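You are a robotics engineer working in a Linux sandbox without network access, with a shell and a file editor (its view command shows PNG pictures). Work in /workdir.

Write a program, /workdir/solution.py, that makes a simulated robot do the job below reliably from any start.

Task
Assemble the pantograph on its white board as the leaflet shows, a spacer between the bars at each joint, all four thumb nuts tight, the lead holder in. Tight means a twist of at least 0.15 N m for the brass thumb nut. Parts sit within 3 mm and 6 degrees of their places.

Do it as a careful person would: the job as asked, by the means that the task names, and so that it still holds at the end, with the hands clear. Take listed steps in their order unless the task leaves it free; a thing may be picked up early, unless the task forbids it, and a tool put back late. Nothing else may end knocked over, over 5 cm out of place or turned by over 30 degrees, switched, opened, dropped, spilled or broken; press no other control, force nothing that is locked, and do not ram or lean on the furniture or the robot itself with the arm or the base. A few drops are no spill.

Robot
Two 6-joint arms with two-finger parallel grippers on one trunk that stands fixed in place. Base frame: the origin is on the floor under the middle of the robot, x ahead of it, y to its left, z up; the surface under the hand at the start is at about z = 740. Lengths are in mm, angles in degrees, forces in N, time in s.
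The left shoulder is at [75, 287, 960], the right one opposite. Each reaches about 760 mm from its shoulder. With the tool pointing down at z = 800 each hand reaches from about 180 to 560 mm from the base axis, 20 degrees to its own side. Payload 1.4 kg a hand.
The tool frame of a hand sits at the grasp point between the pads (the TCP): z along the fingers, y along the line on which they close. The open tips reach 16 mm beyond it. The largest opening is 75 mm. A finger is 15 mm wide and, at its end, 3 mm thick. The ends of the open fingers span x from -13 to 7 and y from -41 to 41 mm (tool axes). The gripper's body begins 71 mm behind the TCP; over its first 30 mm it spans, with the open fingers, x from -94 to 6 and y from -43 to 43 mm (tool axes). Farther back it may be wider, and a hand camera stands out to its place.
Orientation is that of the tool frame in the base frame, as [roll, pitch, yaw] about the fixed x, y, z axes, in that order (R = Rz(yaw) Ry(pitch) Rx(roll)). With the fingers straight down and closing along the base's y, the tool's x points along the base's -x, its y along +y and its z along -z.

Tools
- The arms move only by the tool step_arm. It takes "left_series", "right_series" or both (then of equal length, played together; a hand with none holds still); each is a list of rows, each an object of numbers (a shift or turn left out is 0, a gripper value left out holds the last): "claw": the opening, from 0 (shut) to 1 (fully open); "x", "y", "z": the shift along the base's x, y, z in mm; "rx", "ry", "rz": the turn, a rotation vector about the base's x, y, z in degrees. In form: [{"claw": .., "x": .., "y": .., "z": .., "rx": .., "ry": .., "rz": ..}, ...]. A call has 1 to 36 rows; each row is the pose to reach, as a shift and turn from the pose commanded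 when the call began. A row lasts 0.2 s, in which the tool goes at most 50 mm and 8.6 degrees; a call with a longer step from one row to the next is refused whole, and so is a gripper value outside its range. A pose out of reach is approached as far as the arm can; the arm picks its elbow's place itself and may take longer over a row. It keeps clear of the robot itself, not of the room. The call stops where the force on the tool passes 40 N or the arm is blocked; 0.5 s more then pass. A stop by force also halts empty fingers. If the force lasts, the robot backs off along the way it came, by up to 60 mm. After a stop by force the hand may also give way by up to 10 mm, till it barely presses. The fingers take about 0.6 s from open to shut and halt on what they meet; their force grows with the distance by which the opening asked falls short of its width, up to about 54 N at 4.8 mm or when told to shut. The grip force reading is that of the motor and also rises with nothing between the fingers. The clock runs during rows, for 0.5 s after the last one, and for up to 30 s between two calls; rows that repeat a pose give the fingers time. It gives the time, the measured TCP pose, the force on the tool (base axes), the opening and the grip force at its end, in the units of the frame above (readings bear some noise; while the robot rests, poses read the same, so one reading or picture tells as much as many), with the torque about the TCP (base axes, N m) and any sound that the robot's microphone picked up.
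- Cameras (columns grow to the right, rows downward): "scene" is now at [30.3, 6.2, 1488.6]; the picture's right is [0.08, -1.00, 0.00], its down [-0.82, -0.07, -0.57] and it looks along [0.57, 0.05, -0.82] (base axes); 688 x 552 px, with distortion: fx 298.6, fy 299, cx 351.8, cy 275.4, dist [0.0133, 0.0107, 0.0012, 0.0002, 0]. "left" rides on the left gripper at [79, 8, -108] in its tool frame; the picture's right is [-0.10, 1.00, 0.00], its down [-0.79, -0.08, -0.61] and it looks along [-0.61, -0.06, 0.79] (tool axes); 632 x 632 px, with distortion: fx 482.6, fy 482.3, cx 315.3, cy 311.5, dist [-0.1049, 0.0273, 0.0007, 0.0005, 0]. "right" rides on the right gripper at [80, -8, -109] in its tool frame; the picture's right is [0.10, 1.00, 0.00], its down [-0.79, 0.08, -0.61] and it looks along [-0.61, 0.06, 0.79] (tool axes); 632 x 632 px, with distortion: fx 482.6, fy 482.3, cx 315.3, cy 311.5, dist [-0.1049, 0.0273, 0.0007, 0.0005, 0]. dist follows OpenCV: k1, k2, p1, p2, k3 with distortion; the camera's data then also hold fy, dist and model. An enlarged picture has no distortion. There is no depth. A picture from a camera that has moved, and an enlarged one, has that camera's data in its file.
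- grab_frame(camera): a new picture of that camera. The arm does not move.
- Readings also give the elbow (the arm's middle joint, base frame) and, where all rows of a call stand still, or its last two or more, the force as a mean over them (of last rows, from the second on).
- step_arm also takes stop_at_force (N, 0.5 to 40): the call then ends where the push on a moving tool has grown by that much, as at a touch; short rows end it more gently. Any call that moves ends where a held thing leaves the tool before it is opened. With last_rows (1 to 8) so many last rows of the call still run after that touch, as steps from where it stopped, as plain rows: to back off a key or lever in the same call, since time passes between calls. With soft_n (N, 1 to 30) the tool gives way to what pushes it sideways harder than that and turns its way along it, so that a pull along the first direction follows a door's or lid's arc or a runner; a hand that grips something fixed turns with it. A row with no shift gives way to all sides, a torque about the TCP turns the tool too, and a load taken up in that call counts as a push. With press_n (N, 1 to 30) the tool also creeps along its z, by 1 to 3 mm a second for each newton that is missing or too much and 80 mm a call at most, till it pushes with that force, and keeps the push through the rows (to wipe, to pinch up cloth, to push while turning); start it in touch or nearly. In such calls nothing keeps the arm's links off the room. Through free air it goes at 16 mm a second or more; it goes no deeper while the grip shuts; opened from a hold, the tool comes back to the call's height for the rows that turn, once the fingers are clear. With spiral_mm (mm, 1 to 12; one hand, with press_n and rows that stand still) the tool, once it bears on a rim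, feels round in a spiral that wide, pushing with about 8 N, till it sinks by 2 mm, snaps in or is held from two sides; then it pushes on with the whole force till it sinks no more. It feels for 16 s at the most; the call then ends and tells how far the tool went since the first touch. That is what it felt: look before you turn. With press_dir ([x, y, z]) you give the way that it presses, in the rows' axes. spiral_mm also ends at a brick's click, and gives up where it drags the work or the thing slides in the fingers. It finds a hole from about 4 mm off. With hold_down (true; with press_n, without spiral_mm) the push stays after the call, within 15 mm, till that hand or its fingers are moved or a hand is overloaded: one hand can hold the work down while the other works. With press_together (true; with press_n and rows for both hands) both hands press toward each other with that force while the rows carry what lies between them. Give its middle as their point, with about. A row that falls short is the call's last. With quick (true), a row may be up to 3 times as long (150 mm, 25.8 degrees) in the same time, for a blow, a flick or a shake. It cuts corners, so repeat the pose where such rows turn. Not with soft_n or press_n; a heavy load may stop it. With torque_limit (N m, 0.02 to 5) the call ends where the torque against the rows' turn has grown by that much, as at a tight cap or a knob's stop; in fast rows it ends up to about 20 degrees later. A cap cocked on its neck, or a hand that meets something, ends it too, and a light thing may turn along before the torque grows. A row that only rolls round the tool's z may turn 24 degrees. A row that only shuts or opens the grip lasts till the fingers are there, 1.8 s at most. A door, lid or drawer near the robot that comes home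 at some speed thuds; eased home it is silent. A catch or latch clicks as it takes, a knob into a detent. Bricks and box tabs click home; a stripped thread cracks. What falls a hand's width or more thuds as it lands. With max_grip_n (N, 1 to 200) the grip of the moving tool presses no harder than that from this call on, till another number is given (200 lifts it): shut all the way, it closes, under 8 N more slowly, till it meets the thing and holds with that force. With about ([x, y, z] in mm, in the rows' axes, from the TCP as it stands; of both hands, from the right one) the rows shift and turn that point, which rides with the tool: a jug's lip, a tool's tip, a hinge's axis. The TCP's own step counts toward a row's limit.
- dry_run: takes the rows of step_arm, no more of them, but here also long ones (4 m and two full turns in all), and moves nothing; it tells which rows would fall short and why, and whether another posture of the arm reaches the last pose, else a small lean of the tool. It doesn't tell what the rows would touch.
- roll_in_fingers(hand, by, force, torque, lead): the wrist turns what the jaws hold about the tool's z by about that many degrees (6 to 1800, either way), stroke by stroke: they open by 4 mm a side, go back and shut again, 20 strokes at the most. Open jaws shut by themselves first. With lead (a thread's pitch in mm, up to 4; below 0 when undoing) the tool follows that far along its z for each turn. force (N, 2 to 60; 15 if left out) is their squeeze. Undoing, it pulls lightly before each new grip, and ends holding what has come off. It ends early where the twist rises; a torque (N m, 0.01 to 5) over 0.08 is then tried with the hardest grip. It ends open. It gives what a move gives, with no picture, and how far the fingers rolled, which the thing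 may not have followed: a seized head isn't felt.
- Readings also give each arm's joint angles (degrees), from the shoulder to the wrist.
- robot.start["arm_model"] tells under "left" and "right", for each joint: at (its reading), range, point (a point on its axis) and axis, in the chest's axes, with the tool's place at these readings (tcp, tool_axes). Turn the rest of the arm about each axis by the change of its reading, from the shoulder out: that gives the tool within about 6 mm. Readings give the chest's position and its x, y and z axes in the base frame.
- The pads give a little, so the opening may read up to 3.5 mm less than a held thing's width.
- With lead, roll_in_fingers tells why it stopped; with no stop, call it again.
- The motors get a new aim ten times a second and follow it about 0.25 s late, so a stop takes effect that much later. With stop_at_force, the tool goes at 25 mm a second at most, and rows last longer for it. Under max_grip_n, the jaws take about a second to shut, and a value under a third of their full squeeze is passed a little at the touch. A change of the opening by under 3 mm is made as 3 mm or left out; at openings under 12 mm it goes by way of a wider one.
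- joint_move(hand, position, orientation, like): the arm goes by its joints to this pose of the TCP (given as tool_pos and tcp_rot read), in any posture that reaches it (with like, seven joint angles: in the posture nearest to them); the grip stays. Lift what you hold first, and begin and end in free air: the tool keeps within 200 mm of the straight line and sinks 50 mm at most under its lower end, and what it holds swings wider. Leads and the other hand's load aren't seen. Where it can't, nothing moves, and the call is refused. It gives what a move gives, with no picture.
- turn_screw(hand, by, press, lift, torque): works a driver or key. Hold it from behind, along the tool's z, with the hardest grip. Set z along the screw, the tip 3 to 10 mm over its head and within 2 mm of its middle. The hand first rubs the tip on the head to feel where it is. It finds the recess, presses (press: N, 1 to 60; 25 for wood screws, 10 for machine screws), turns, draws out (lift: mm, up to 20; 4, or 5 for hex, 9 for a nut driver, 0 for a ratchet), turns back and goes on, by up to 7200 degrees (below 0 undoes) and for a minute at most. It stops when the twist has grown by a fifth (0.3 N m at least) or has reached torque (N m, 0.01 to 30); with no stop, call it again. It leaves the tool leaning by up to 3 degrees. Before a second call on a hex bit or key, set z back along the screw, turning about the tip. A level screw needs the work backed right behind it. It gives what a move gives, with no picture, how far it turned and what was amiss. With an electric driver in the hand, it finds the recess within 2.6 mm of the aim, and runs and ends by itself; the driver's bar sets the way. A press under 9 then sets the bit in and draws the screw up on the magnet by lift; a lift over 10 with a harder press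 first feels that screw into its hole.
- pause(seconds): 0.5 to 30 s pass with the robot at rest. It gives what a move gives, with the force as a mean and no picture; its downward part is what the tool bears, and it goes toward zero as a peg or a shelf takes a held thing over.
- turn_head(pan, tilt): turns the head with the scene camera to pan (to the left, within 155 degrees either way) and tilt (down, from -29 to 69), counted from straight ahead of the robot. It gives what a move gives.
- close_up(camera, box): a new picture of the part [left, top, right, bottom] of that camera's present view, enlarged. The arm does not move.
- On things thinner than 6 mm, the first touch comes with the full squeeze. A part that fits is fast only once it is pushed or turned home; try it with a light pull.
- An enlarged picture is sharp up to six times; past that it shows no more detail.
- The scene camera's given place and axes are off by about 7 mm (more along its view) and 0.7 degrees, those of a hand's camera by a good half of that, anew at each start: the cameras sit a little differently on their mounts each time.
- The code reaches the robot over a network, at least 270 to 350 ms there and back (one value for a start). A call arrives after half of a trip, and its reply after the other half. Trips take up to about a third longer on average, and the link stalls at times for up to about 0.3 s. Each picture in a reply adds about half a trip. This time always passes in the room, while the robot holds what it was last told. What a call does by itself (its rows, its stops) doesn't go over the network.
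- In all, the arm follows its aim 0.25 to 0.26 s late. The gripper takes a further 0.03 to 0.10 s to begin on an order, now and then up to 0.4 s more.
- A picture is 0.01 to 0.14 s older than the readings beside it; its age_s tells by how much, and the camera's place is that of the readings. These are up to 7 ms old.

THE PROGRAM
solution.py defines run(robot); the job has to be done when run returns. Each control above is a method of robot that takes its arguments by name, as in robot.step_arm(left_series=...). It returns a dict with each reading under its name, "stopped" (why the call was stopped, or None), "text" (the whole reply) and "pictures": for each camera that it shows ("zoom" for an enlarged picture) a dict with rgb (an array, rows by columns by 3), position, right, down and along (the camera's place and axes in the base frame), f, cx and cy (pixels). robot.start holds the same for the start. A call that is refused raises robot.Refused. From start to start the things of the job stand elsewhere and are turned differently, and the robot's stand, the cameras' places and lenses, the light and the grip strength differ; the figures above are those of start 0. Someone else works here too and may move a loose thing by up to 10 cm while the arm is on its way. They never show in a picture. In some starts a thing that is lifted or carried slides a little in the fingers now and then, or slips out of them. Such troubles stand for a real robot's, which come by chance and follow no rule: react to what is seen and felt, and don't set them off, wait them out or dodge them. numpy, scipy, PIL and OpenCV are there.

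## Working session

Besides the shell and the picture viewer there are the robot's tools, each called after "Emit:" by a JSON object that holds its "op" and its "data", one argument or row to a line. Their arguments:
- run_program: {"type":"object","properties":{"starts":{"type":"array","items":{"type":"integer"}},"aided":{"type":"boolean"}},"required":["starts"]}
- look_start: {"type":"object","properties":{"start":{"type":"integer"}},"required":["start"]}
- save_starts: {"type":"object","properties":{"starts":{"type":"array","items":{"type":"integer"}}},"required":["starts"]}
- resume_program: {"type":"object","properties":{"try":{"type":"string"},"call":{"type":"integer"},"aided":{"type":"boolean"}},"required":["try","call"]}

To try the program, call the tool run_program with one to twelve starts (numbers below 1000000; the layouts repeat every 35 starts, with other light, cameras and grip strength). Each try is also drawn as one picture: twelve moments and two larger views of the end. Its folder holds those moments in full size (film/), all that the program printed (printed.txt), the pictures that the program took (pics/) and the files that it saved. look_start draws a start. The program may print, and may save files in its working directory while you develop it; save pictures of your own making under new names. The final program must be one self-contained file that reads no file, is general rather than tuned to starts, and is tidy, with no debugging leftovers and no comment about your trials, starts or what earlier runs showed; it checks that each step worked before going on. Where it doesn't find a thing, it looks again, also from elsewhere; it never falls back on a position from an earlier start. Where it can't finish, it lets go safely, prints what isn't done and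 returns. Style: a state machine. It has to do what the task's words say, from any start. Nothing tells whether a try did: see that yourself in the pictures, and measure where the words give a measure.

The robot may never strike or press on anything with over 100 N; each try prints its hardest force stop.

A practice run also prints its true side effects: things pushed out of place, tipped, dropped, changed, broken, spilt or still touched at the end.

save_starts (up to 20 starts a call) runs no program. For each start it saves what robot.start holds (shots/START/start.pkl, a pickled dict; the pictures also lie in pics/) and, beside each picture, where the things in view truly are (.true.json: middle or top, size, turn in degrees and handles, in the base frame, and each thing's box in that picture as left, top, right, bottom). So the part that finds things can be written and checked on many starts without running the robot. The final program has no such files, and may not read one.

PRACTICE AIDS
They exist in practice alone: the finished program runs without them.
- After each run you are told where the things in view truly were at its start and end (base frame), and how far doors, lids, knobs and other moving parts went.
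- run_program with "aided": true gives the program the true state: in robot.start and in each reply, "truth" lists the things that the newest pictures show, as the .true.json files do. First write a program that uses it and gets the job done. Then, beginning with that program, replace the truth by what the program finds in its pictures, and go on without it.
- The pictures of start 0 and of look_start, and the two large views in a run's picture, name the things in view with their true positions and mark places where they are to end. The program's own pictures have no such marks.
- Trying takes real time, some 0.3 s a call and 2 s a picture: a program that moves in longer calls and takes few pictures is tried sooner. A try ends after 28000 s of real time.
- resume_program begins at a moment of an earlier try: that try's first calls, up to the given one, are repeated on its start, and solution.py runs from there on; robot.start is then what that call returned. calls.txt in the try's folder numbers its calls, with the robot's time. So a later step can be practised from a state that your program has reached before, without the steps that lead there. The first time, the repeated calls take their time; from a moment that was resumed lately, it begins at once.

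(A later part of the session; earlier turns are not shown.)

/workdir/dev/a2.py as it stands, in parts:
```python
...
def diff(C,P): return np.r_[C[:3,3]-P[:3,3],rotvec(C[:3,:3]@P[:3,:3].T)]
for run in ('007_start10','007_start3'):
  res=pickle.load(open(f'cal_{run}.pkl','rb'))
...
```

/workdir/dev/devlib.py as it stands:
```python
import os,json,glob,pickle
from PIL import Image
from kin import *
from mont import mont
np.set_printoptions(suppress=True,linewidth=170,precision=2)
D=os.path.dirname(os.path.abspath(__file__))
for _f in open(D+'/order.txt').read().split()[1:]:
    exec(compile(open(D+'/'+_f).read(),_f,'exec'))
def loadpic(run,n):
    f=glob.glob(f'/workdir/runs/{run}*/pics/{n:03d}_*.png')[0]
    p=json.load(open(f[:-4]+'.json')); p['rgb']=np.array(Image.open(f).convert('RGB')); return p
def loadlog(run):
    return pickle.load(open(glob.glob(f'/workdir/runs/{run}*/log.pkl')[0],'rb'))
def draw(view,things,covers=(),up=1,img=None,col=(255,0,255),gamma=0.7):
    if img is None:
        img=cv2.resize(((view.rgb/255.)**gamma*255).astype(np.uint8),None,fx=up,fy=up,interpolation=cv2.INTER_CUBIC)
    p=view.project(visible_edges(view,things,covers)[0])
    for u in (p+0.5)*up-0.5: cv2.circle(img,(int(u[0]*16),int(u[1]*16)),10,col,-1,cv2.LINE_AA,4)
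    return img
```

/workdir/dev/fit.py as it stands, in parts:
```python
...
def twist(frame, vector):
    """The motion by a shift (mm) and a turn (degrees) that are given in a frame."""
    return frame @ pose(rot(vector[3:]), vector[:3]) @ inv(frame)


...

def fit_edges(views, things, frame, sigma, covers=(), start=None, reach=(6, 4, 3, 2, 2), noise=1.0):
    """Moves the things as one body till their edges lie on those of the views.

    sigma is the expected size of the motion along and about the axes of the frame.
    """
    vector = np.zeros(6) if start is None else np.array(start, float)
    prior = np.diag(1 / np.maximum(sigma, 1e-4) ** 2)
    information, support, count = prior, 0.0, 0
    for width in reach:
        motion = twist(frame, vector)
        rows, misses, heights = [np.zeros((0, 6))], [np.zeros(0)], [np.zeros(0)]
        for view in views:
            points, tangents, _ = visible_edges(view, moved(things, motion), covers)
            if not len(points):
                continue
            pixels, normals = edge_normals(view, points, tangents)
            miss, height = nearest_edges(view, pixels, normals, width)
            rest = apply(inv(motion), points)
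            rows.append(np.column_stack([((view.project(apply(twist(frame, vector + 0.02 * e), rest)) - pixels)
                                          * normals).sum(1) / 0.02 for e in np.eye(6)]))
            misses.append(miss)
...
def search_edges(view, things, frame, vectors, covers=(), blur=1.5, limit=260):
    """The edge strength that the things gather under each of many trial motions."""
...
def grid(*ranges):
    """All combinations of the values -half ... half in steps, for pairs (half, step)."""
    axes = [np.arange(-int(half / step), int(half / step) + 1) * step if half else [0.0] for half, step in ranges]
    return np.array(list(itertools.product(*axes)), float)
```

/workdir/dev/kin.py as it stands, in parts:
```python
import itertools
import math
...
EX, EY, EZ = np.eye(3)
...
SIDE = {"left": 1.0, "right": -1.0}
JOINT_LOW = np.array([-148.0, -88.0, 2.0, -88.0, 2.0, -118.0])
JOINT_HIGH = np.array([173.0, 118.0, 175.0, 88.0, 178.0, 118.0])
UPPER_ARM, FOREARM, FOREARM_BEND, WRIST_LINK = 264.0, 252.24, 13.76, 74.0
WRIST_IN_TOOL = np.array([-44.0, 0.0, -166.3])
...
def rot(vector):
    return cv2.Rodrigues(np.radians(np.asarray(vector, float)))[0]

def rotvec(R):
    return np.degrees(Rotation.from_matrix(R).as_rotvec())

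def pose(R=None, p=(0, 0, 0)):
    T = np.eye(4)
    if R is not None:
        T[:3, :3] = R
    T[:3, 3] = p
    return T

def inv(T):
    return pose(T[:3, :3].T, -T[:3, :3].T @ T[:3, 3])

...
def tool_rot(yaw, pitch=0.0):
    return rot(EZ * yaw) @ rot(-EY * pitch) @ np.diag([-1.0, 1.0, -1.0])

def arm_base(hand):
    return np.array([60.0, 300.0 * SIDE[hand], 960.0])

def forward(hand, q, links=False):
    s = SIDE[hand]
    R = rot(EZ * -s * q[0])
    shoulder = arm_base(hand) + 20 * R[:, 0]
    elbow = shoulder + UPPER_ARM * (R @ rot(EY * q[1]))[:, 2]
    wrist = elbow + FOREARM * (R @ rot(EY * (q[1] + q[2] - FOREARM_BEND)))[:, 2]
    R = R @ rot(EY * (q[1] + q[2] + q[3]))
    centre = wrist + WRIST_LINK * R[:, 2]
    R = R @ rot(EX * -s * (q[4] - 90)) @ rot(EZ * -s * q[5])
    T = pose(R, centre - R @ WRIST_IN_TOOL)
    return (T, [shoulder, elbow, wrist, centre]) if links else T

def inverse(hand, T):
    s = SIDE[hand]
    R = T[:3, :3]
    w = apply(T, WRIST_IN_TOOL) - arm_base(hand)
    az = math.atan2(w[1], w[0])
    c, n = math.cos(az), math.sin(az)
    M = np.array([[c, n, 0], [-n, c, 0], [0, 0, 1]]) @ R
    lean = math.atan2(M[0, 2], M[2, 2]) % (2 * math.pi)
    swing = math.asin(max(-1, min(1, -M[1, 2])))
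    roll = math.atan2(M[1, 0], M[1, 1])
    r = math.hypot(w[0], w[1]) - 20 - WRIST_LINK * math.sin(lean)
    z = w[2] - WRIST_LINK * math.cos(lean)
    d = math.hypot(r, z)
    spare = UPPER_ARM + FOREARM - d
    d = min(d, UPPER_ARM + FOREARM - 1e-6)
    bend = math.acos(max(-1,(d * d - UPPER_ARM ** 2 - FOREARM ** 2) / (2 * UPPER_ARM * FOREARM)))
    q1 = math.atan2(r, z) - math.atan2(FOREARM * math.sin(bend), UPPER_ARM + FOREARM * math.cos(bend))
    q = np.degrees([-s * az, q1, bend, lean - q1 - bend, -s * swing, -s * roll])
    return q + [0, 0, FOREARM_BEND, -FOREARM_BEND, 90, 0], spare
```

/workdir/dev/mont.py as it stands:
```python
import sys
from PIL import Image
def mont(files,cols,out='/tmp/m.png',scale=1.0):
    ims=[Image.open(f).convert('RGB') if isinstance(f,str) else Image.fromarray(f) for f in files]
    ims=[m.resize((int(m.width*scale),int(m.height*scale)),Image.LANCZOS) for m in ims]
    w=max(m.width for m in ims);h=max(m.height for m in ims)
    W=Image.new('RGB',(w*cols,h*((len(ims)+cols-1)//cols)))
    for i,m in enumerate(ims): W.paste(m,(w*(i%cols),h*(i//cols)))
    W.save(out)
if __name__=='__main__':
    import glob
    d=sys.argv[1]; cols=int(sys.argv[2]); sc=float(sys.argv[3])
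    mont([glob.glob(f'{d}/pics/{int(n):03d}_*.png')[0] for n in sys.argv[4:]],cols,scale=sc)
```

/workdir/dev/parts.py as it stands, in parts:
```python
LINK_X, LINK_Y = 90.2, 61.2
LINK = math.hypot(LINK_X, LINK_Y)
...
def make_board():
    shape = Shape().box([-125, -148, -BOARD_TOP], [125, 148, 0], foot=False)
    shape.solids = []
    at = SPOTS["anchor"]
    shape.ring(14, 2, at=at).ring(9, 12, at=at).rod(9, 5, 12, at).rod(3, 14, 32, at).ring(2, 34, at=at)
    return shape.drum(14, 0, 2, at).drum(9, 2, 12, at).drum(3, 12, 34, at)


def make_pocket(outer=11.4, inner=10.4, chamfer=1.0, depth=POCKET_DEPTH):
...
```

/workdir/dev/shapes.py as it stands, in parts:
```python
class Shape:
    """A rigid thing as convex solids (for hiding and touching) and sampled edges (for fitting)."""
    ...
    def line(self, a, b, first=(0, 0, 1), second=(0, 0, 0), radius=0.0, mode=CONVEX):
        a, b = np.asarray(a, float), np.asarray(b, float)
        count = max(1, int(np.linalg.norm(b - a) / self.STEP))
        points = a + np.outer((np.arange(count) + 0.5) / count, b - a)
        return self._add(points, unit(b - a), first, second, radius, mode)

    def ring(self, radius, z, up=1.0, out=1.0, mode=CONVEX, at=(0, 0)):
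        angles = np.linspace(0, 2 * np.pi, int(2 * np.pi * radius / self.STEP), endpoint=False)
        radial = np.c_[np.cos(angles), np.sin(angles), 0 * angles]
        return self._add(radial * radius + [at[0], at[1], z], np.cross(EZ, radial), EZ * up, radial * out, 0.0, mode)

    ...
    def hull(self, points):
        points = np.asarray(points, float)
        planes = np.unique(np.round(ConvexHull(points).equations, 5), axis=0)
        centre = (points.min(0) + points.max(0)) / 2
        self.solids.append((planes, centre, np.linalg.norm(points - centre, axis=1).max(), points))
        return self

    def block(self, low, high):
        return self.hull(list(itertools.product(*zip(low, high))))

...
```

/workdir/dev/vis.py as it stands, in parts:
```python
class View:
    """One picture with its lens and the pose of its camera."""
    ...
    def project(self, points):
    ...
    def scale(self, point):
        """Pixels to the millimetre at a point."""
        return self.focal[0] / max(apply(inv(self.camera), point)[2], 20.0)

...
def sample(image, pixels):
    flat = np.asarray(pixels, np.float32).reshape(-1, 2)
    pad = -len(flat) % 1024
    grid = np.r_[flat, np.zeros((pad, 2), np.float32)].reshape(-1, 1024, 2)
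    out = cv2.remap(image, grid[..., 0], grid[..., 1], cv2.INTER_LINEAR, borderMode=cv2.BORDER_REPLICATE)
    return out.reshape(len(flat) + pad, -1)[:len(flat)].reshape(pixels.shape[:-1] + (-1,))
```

View /tmp/m.png

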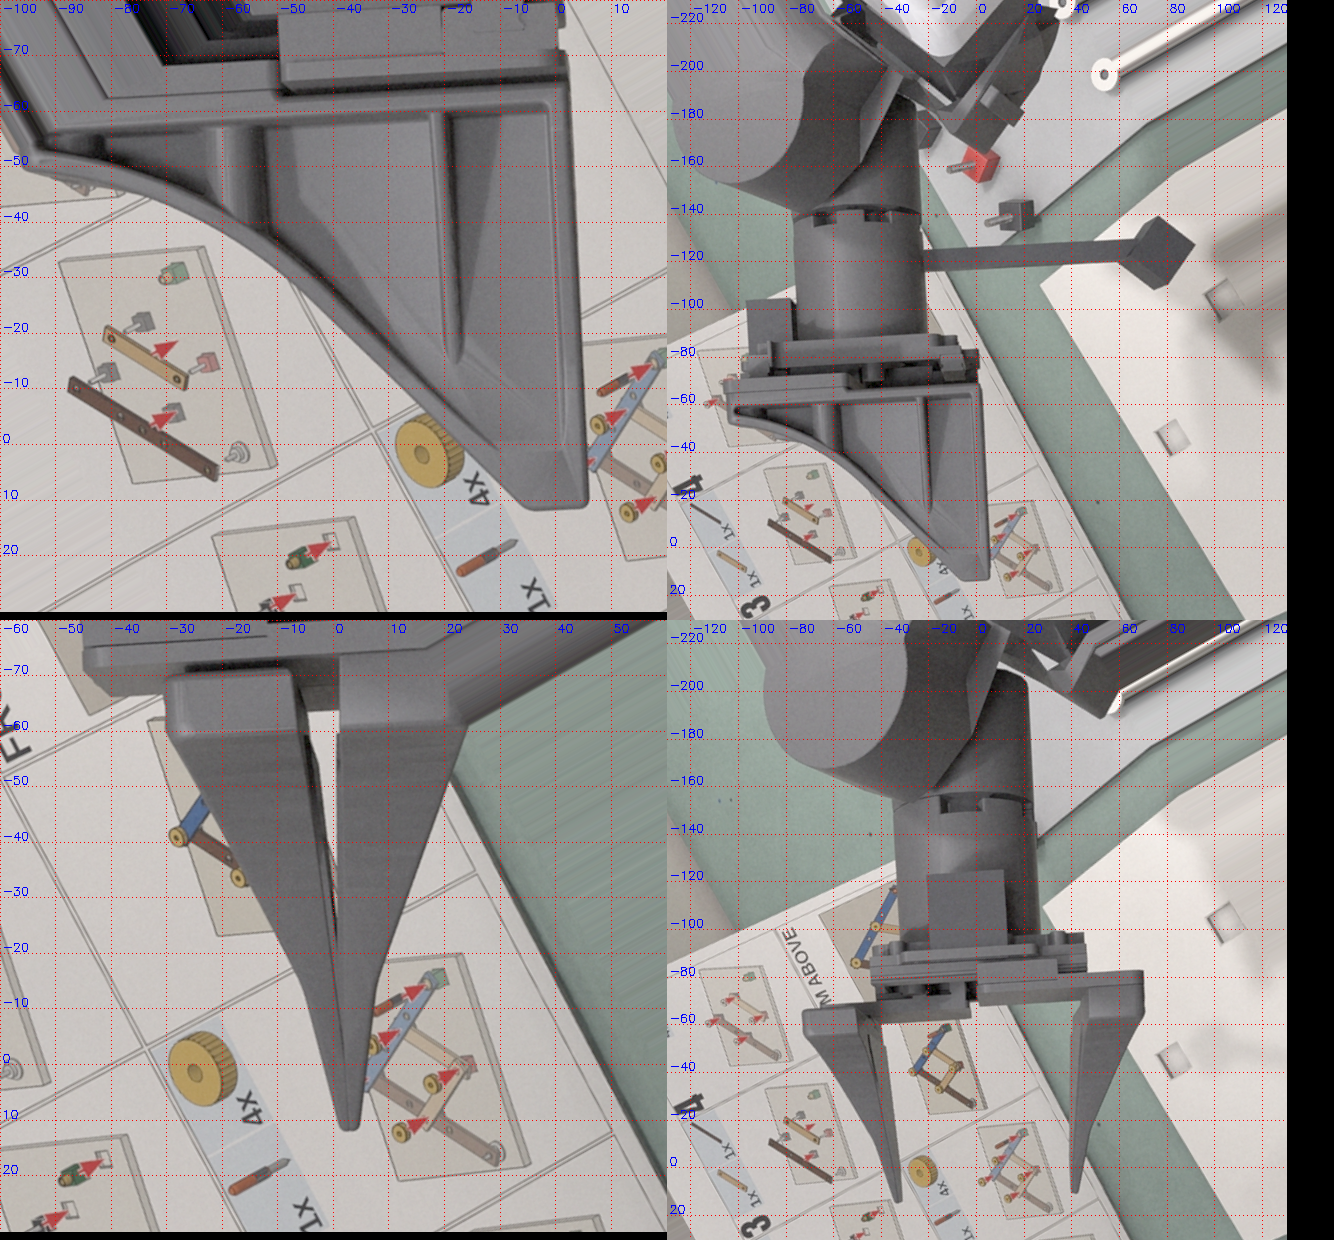

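```bash
cd /workdir/dev && cat > a3.py <<'E'
from devlib import *
TIPX=5.5
def make_finger_edges(gap,prof=((15.2,2.0),(-8,5.6),(-20,10.0),(-40,17.5)),inner=-0.0):
    sh=Shape()
    for s in (1,-1):
        pts=[np.array([TIPX,s*(gap/2+t),z]) for z,t in prof]
        for a,b in zip(pts,pts[1:]): sh.line(a,b,EX)
        sh.line([TIPX,s*(gap/2+0.2),16],[TIPX,s*(gap/2+1.4),16],EX)
        if gap>10: sh.line([TIPX,s*gap/2,15],[TIPX,s*gap/2,-8],EX)
    return sh
log=loadlog('007_start10')
def rdT(r,h): return pose(Rotation.from_euler('xyz',r[h+'_tcp_rot'],degrees=True).as_matrix(),r[h+'_tool_pos'])
e=[e for e in log if e['tag'][0]=='right'][0]
mt=inv(rdT(e['r'],'right'))@View(e['pic']).told
mt=mt@pose(); mt[:3,3]+=[2.3,2.56,-5.48]
out=[]
for n,gap in [(65,0),(58,19.9),(51,45),(4,75)]:
    v=View(loadpic('005',n),mt)
    g=np.stack(np.meshgrid(np.arange(-14,14,0.05)+gap/2,np.arange(22,-24,-0.05)),-1)
    im=sample(v.rgb,v.project(np.dstack([0*g[...,0]+TIPX,g[...,0],g[...,1]]))); im=((im/255.)**0.5*255).astype(np.uint8).copy()
    for x in range(-12,14,2): im[::6,int((x+14)/0.05)]=(255,0,0) if x else (0,0,255)
    for z in range(-20,22,4): im[int((22-z)/0.05),::6]=(255,0,0) if z not in(0,16) else (0,0,255)
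    out.append(im[:,100:])
mont(out,4,scale=0.9)
E
python3 a3.py
```

```text
(no output)
```

View /tmp/m.png

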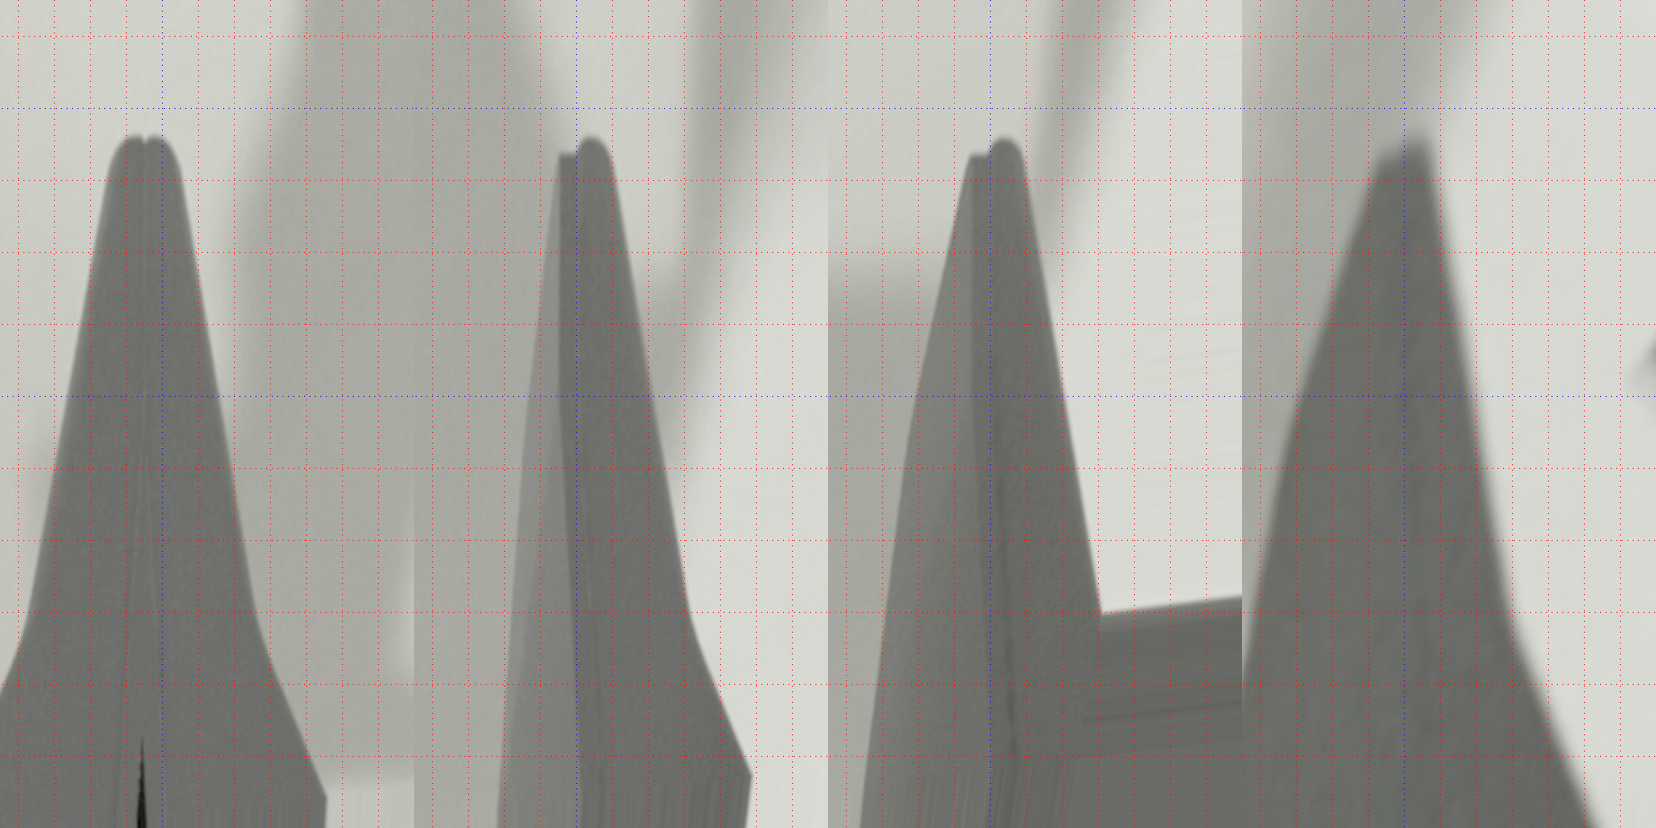

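```bash
cd /workdir/dev && python3 - <<'E'
s=open('fit.py').read()
s=s.replace('def fit_edges(views, things, frame, sigma, covers=(), start=None, reach=(6, 4, 3, 2, 2), noise=1.0):','def fit_edges(shots, frame, sigma, start=None, reach=(6, 4, 3, 2, 2), noise=1.0):')
s=s.replace('        for view in views:\n','        for view, things, covers in shots:\n')
s=s.replace('''Moves the things as one body till their edges lie on those of the views.

''','''Moves things as one body till their edges lie on those in the pictures.

    Each shot is a view, the things to fit in it and the things that may cover them.
''')
open('fit.py','w').write(s)
E
cat > a4.py <<'E'
from devlib import *
def board_things(B,pk=None,spots=SPOTS):
    pk=pk or make_pocket()
    return [(make_board(),B)]+[(pk,B@pose(None,[*spots[k],0])) for k in spots if k!='anchor']
def scene(run,B):
    log=loadlog(run)
    V=[View(e['pic']) for e in log[:8]]
    th=board_things(B)
    G=grid((20,1.5),(20,1.5),(0,1),(0,1),(0,1),(1,1))
    s=search_edges(V[1],th,B,G,blur=2.5)
    f=fit_edges([(v,th,()) for v in V[1:6]],B,np.array([10,10,10,1,1,3.]),start=G[s.argmax()],reach=(10,8,6,4,3,2,2))
    for v in V: v.camera=inv(f.motion)@v.told
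    return V,f
if __name__=='__main__':
  for run,B in [('007_start3',pose(rot(EZ*-1),[502,156,752])),('007_start10',pose(rot(EZ*2),[430,3,752]))]:
    V,f=scene(run,B); print(f.vector,f.spread,f.support)
    for v in V[1:6]:
        g=fit_edges([(v,board_things(B),())],B,np.array([10,10,10,1,1,3.]),reach=(3,2,2)); print('  ',g.vector,g.support)
    pk=make_pocket()
    for k in SPOTS:
        T=B@pose(None,[*SPOTS[k],0])
        g=fit_edges([(v,[(pk,T)] if k!='anchor' else [(Shape().ring(14,2).rod(9,5,12).rod(3,14,32).ring(9,12),T)],()) for v in V[2:6]],T,np.array([1,1,1e-3,1e-3,1e-3,1e-3]),reach=(2,2,2)); print(k,g.vector[:2],g.support)
  def rect(v,z,x0,x1,y0,y1,s=0.5):
    g=np.stack(np.meshgrid(np.arange(y1,y0,-s),np.arange(x1,x0,-s)),-1)
    im=sample(v.rgb,v.project(np.dstack([g[...,1],g[...,0],0*g[...,0]+z]))).copy()
    for x in range(int(np.ceil(x0/20))*20,x1,20):
        u=int((x1-x)/s)-1; im[u,::6]=(255,0,0); cv2.putText(im,str(x),(2,u-2),0,0.4,(0,0,255))
    for y in range(int(np.ceil(y0/20))*20,y1,20):
        u=int((y1-y)/s)-1; im[::6,u]=(255,0,0); cv2.putText(im,str(y),(u+1,12),0,0.35,(0,0,255))
    return im
  mont([rect(V[7],749,240,680,130,470),rect(V[6],749,240,680,-480,-140)],2)
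E
python3 a4.py
```

```text
[-10.4   10.84  13.72   0.86   0.09  -0.43] [0.05 0.02 0.08 0.02 0.01 0.01] 0.9431728492501973
   [-0.01  0.01  0.21  0.02  0.04  0.02] 0.9368070953436807
   [ 0.04  0.04 -0.39  0.03  0.14  0.03] 0.9640479360852197
   [ 0.41  0.29 -1.12  0.23  0.09  0.08] 0.948626045400239
   [-0.77 -0.15  0.83 -0.1  -0.06 -0.02] 0.9626556016597511
   [ 0.14 -0.01 -0.29  0.07 -0.01  0.01] 0.9385542168674699
anchor [ 0.37 -0.03] 0.7230320699708455
tracer [-0.12  0.01] 0.9900990099009901
pencil [-0.1   0.41] 1.0
left [-0.29 -0.18] 0.9698492462311558
right [-0.22  0.2 ] 1.0
top [-0.47 -0.09] 0.9748743718592965
[ 3.23 -5.86 -1.36 -0.82 -0.   -0.25] [0.03 0.01 0.06 0.02 0.01 0.01] 0.9251912723151035
   [-0.21 -0.    0.46  0.01 -0.03  0.  ] 0.9261241970021413
   [-0.04 -0.01 -0.39 -0.18  0.24 -0.05] 0.9426573426573427
   [ 0.04  0.   -0.63  0.33  0.22  0.07] 0.9634464751958225
   [-0.12 -0.14 -0.88  0.04 -0.46  0.08] 0.9668411867364747
   [-1.3  -0.32  1.55 -0.05 -0.13 -0.02] 0.9685185185185186
anchor [ 0.24 -0.21] 0.8917525773195877
tracer [-0.1   0.02] 0.9953271028037384
pencil [-0.08  0.46] 0.9552238805970149
left [-0.38 -0.23] 1.0
right [-0.36  0.16] 0.9579439252336449
top [-0.59 -0.08] 0.9577464788732394
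```

View /tmp/m.png

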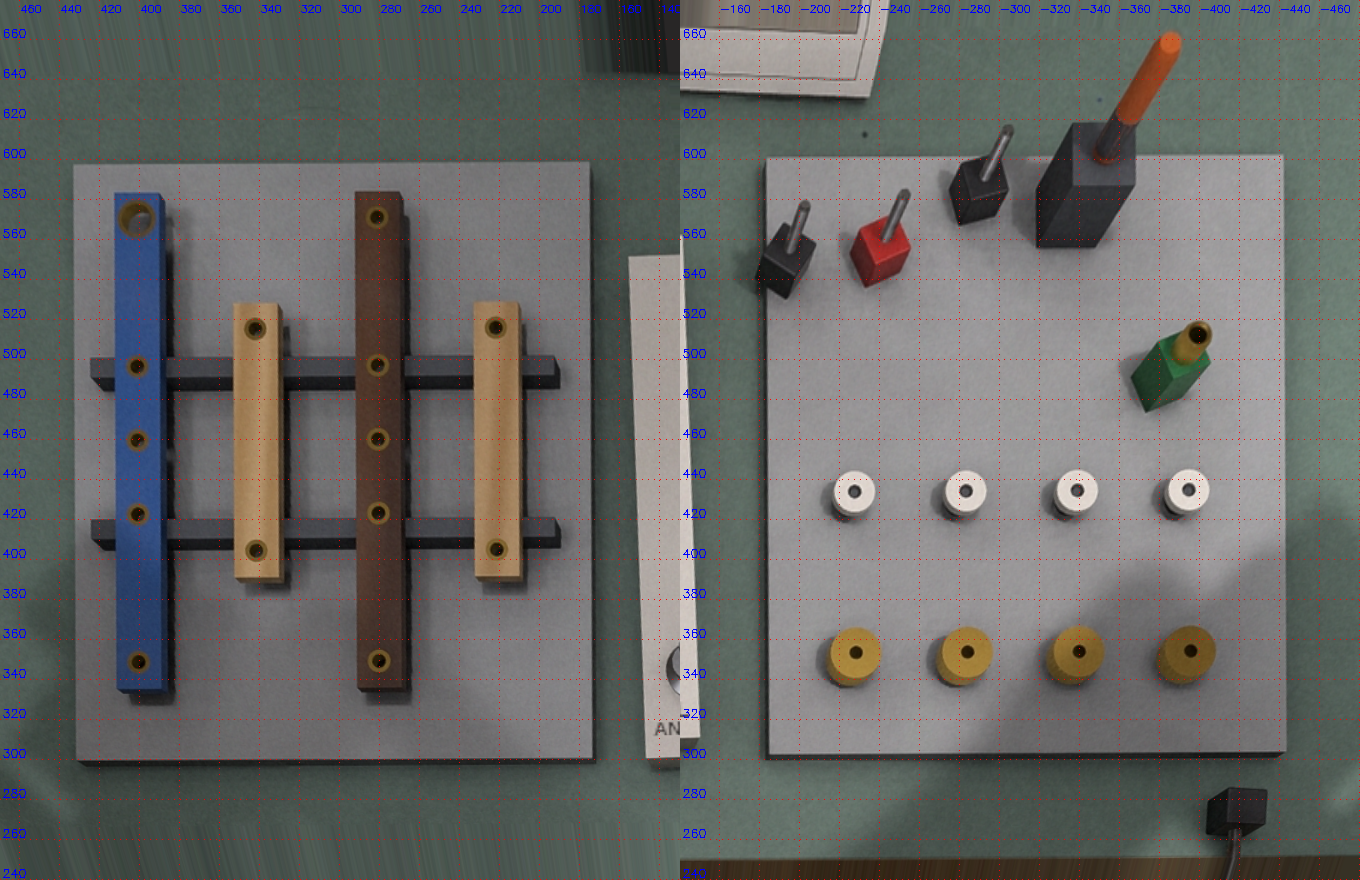

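```bash
cd /workdir
cd dev && python3 - <<'E'
s=open('kin.py').read()
i=s.index('def forward('); j=s.index('def inverse(')
s=s[:i]+'''def turn(axis, angle):
    """The rotation about a coordinate axis (0, 1 or 2)."""
    c, s = math.cos(math.radians(angle)), math.sin(math.radians(angle))
    R = np.eye(3)
    i, j = (axis + 1) % 3, (axis + 2) % 3
    R[i, i], R[i, j], R[j, i], R[j, j] = c, -s, s, c
    return R

def forward(hand, q):
    """The tool pose for six joint angles."""
    s = SIDE[hand]
    a, b, c = math.radians(q[1]), math.radians(q[1] + q[2] - FOREARM_BEND), math.radians(q[1] + q[2] + q[3])
    wrist = [20 + UPPER_ARM * math.sin(a) + FOREARM * math.sin(b) + WRIST_LINK * math.sin(c), 0.0,
             UPPER_ARM * math.cos(a) + FOREARM * math.cos(b) + WRIST_LINK * math.cos(c)]
    heading = turn(2, -s * q[0])
    R = heading @ turn(1, q[1] + q[2] + q[3]) @ turn(0, -s * (q[4] - 90)) @ turn(2, -s * q[5])
    return pose(R, arm_base(hand) + heading @ wrist - R @ WRIST_IN_TOOL)

def gravity_loads(hand, q):
    """Rough torques (N m) that the arm's own weight puts on its joints."""
    s = SIDE[hand]
    link = turn(1, q[1] + q[2] + q[3])
    grip = link @ turn(0, -s * (q[4] - 90)) @ [0.0, 0.0, 76.0]
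    wrist = 0.0108 * WRIST_LINK * link[0, 2] + 0.0069 * grip[0]
    elbow = wrist + 0.0196 * FOREARM * math.sin(math.radians(q[1] + q[2] - FOREARM_BEND))
    shoulder = elbow + 0.030 * UPPER_ARM * math.sin(math.radians(q[1]))
    return np.array([0.0, shoulder, elbow, wrist, 0.0069 * s * grip[1] * link[0, 0], 0.0])

'''+s[j:]
s=s.replace('return rot(EZ * yaw) @ rot(-EY * pitch) @ np.diag([-1.0, 1.0, -1.0])','return turn(2, yaw) @ turn(1, 180 - pitch)')
s=s.replace('''def rotvec(R):
    return np.degrees(Rotation.from_matrix(R).as_rotvec())''','''def rotvec(R):
    return np.degrees(cv2.Rodrigues(np.ascontiguousarray(R))[0][:, 0])''')
s+='''
def shifted(T, shift):
    return pose(T[:3, :3], T[:3, 3] + shift)

def difference(a, b):
    """The shift and the rotation vector that take pose b to pose a."""
    return np.r_[a[:3, 3] - b[:3, 3], rotvec(a[:3, :3] @ b[:3, :3].T)]

def displaced(T, change):
    return pose(rot(change[3:]) @ T[:3, :3], T[:3, 3] + change[:3])

def flat(x, y, z, yaw=0.0):
    return pose(turn(2, yaw), (x, y, z))

def heading(vector):
    return math.degrees(math.atan2(vector[1], vector[0]))

def tilt(T):
    return math.degrees(math.acos(np.clip(T[2, 2], -1, 1)))
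'''
open('kin.py','w').write(s)
s=open('parts.py').read()
s=s.replace('90.2, 61.2','90.0, 61.0').replace('-82.8','-83.0')
open('parts.py','w').write(s)
E
cat > arm.py <<'E'
FINGER_NEAR, FINGER_TIP, FULL_OPENING = 5.5, 16.0, 75.0
FINGER_SLICES = ((16.0, -4.5, 2.6), (-10.3, -27.0, 7.3), (-35.0, -52.0, 16.5), (-54.0, -96.0, 26.0))
ERROR_MEAN = np.r_[0, 0, -4.0, 0, -1.4, 0, np.zeros(6), 0, 0.04, 0.1, 0.2, 0.2, 0, np.zeros(6)]
ERROR_SIGMA = np.r_[9, 9, 5, 0.7, 0.7, 1.0, 1, 1.5, 1.5, 3, 3, 4, 1e-3, 0.04, 0.1, 0.3, 0.4, 1e-3, 1, 1, 1, 0.4, 0.4, 0.4]


@functools.lru_cache(maxsize=64)
def gripper_shape(gap, side):
    """The hand with its fingers, body, wrist and camera, in the tool's frame."""
    shape = Shape()
    for s in (1, -1):
        for lower, upper in zip(FINGER_SLICES, FINGER_SLICES[1:]):
            shape.hull([[x, s * (gap / 2 + y), z] for z, far, thick in (lower, upper)
                        for x in (FINGER_NEAR, far) for y in (0, thick)])
    half = max(gap / 2 + 27, 46)
    shape.block([-97, -half, -92], [7, half, -54]).block([-96, -30, -150], [-14, 30, -92])
    shape.block([-125, -50, -275], [0, 50, -145]).block([-20, 8 * side - 6, -127], [80, 8 * side + 6, -111])
    return shape.hull([[x, 8 * side + y, z] for x, z in ((70, -115), (88, -101), (102, -119), (84, -133))
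                       for y in (-13, 13)])


def finger_outline(gap):
    """The edges of the fingertips as the hand's own camera sees them."""
    shape = Shape()
    for s in (1, -1):
        points = [[FINGER_NEAR, s * (gap / 2 + y), z] for z, y in ((13.7, 3.0), (-10.3, 7.3), (-19.3, 10.7))]
        for a, b in zip(points, points[1:]):
            shape.line(a, b, EX)
        for _ in range(8):
            shape.line([FINGER_NEAR, s * (gap / 2 + 1.55), 15.95], [FINGER_NEAR, s * (gap / 2 + 2.05), 15.95], EX)
    return shape


class Arm:
    """One arm. All poses given to it and by it are true ones; it learns how they differ from its readings."""

    def __init__(self, robot, hand):
        self.robot, self.hand = robot, hand
        self.read = forward(hand, np.delete(robot.start["arm_model"][hand]["at"], 2))
        self.aim = self.read.copy()
        self.told_mount = inv(self.read) @ View(robot.start["pictures"][hand]).told
        self.mount = self.told_mount.copy()
        self.lens = View(robot.start["pictures"][hand])
        self.error, self.samples = ERROR_MEAN.copy(), []
        self.play = np.zeros(6)
        self.gap = robot.start[hand + "_finger_gap"]
        self.force, self.torque, self.squeeze = np.zeros(3), np.zeros(3), 0.0
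        self.reply = robot.start

    def modelled(self, read, error):
        q, _ = inverse(self.hand, read)
        bent = forward(self.hand, q + error[6:12] + error[12:18] * gravity_loads(self.hand, q))
        change = difference(bent, forward(self.hand, q))
        return twist(pose(None, arm_base(self.hand)), error[:6]) @ displaced(read, change) @ displaced(np.eye(4), error[18:])

    def actual(self, read):
        return displaced(self.modelled(read, self.error), self.play)

    def reading_for(self, T, rounds=3):
        read = T
        for _ in range(rounds):
            read = displaced(read, difference(T, self.actual(read)))
        return read

    @property
    def pose(self):
        return self.actual(self.read)

    @property
    def target(self):
        return self.actual(self.aim)

    @property
    def shape(self):
        return gripper_shape(round(self.gap), SIDE[self.hand])

    def learn(self, read, measured, spread):
        """Adds a measured tool pose to the calibration and solves it anew."""
        self.samples.append((read, measured, 1 / np.hypot([0.8, 0.8, 0.45, 0.14, 0.14, 0.14], spread)))
        for _ in range(2):
            rows, misses = [], []
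            for seen, true, weight in self.samples:
                here = self.modelled(seen, self.error)
                miss = difference(true, here) * weight
                trust = 1.0 if len(self.samples) < 5 else 1 / math.sqrt(1 + (miss @ miss) / 30)
                rows.append(trust * weight[:, None] * np.column_stack(
                    [difference(self.modelled(seen, self.error + 0.01 * e), here) / 0.01 for e in np.eye(24)]))
                misses.append(trust * miss)
            J, prior = np.concatenate(rows), np.diag(ERROR_SIGMA ** -2.0)
            self.error = self.error + np.linalg.solve(
                J.T @ J + prior, J.T @ np.concatenate(misses) - prior @ (self.error - ERROR_MEAN))
        self.play = np.zeros(6)

    def reach_margin(self, T):
        """How far a pose lies within the arm's reach: about millimetres or degrees, below 0 outside it."""
        q, spare = inverse(self.hand, self.reading_for(T, 2))
        return min(spare, np.min(q - JOINT_LOW), np.min(JOINT_HIGH - q))

    def note(self, reply):
        self.reply = reply
        angles = reply[self.hand + "_tcp_rot"]
        self.read = pose(turn(2, angles[2]) @ turn(1, angles[1]) @ turn(0, angles[0]), reply[self.hand + "_tool_pos"])
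        self.gap, self.squeeze = reply[self.hand + "_finger_gap"], reply[self.hand + "_grip_force"]
        self.force, self.torque = np.array(reply[self.hand + "_wrist_force"]), np.array(reply[self.hand + "_ft_torque"])

    def play_rows(self, poses, gaps=None, free=True, **options):
        """Runs poses as rows, 36 a call. Returns why it was stopped, or None."""
        reads = [self.reading_for(T) for T in poses]
        gaps = np.broadcast_to(np.nan if gaps is None else gaps, len(reads))
        for first in range(0, len(reads), 36):
            rows = []
            for read, gap in zip(reads[first:first + 36], gaps[first:first + 36]):
                row = dict(zip(("x", "y", "z", "rx", "ry", "rz"), map(float, difference(read, self.aim))))
                rows.append(row if np.isnan(gap) else dict(row, claw=float(np.clip(gap / FULL_OPENING, 0, 1))))
            self.note(self.robot.step_arm(**{self.hand + "_series": rows}, **options))
            self.aim = reads[first + len(rows) - 1]
            if self.reply["stopped"]:
                self.aim = self.read.copy()
                return self.reply["stopped"]
        if free:
            lag = difference(self.read, self.aim)
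            lost = np.linalg.norm(lag[:3]) > 5 or np.linalg.norm(lag[3:]) > 2
            self.aim = displaced(self.aim, lag * (1.0 if lost else 0.15))
        return None

    def move(self, T, speed=120.0, gap=None, hold=0, **options):
        """Goes straight to a pose, at about that many millimetres a second."""
        start = self.target
        change = difference(T, start)
        count = math.ceil(max(np.linalg.norm(change[:3]) / (0.2 * speed), np.linalg.norm(change[3:]) / 5.0, 1e-3))
        shares = np.arange(1, count + 1) / count
        if count > 3:
            shares = 0.5 * shares + 0.25 * (1 - np.cos(np.pi * shares))
        return self.play_rows([displaced(start, change * k) for k in shares] + [T] * hold, gap, **options)

    def grip(self, gap, rows=1, **options):
        return self.play_rows([self.target] * rows, gap, free=False, **options)

    def look(self, point=None, span=70.0):
        """A picture from the hand's camera, enlarged round a point if one is given."""
        self.lens.camera = self.pose @ self.mount
        view = take_picture(self.robot, self.hand, self.lens, point, span)
        self.read = view.told @ inv(self.told_mount)
        view.camera = self.pose @ self.mount
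        return view


def take_picture(robot, camera, lens, point, span):
    if point is None:
        return View(robot.grab_frame(camera=camera)["pictures"][camera])
    half = np.clip(span / 2 * lens.scale(point), lens.size[0] / 12, lens.size[0] / 2 - 1) * lens.size / lens.size[0]
    centre = np.clip(lens.project(point), half, lens.size - half)
    box = [int(round(v)) for v in (*(centre - half), *(centre + half))]
    return View(robot.close_up(camera=camera, box=box)["pictures"]["zoom"])
E
sed -i 's/^import itertools/import functools\nimport itertools/' kin.py
echo "kin.py vis.py shapes.py parts.py fit.py arm.py" > order.txt
cat > build.py <<'E'
import sys,os
D=os.path.dirname(os.path.abspath(__file__))
src='\n\n'.join(open(D+'/'+f).read() for f in open(D+'/order.txt').read().split()+sys.argv[1:])
open(D+'/../solution.py','w').write(src)
compile(src,'solution.py','exec')
E
cat > e1.py <<'E'
def run(robot):
    arms={h:Arm(robot,h) for h in SIDE}
    for h,a in arms.items():
        s=SIDE[h]
        T=pose(tool_rot(62*s,10),[180,525*s,975])
        q0=inverse(h,a.aim)[0]; q1=inverse(h,a.reading_for(T))[0]
        n=int(np.abs(q1-q0).max()/5)+3
        a.play_rows([a.actual(forward(h,q0+(q1-q0)*k/n)) for k in range(1,n+1)])
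    robot.turn_head(pan=0,tilt=56)
    v=take_picture(robot,'scene',None,None,0)
    B=np.array([t for t in robot.start['truth'] if t['name']=='pantograph board'][0]['centre'])
    M=np.array([t for t in robot.start['truth'] if t['name']=='long brown bar'][0]['centre'])
    take_picture(robot,'scene',v,B-[0,0,10],400)
    take_picture(robot,'scene',v,M+[0,30,-10],540)
    take_picture(robot,'scene',v,M+[0,-590,-10],540)
E
python3 build.py e1.py
```

```text
(no output)
```

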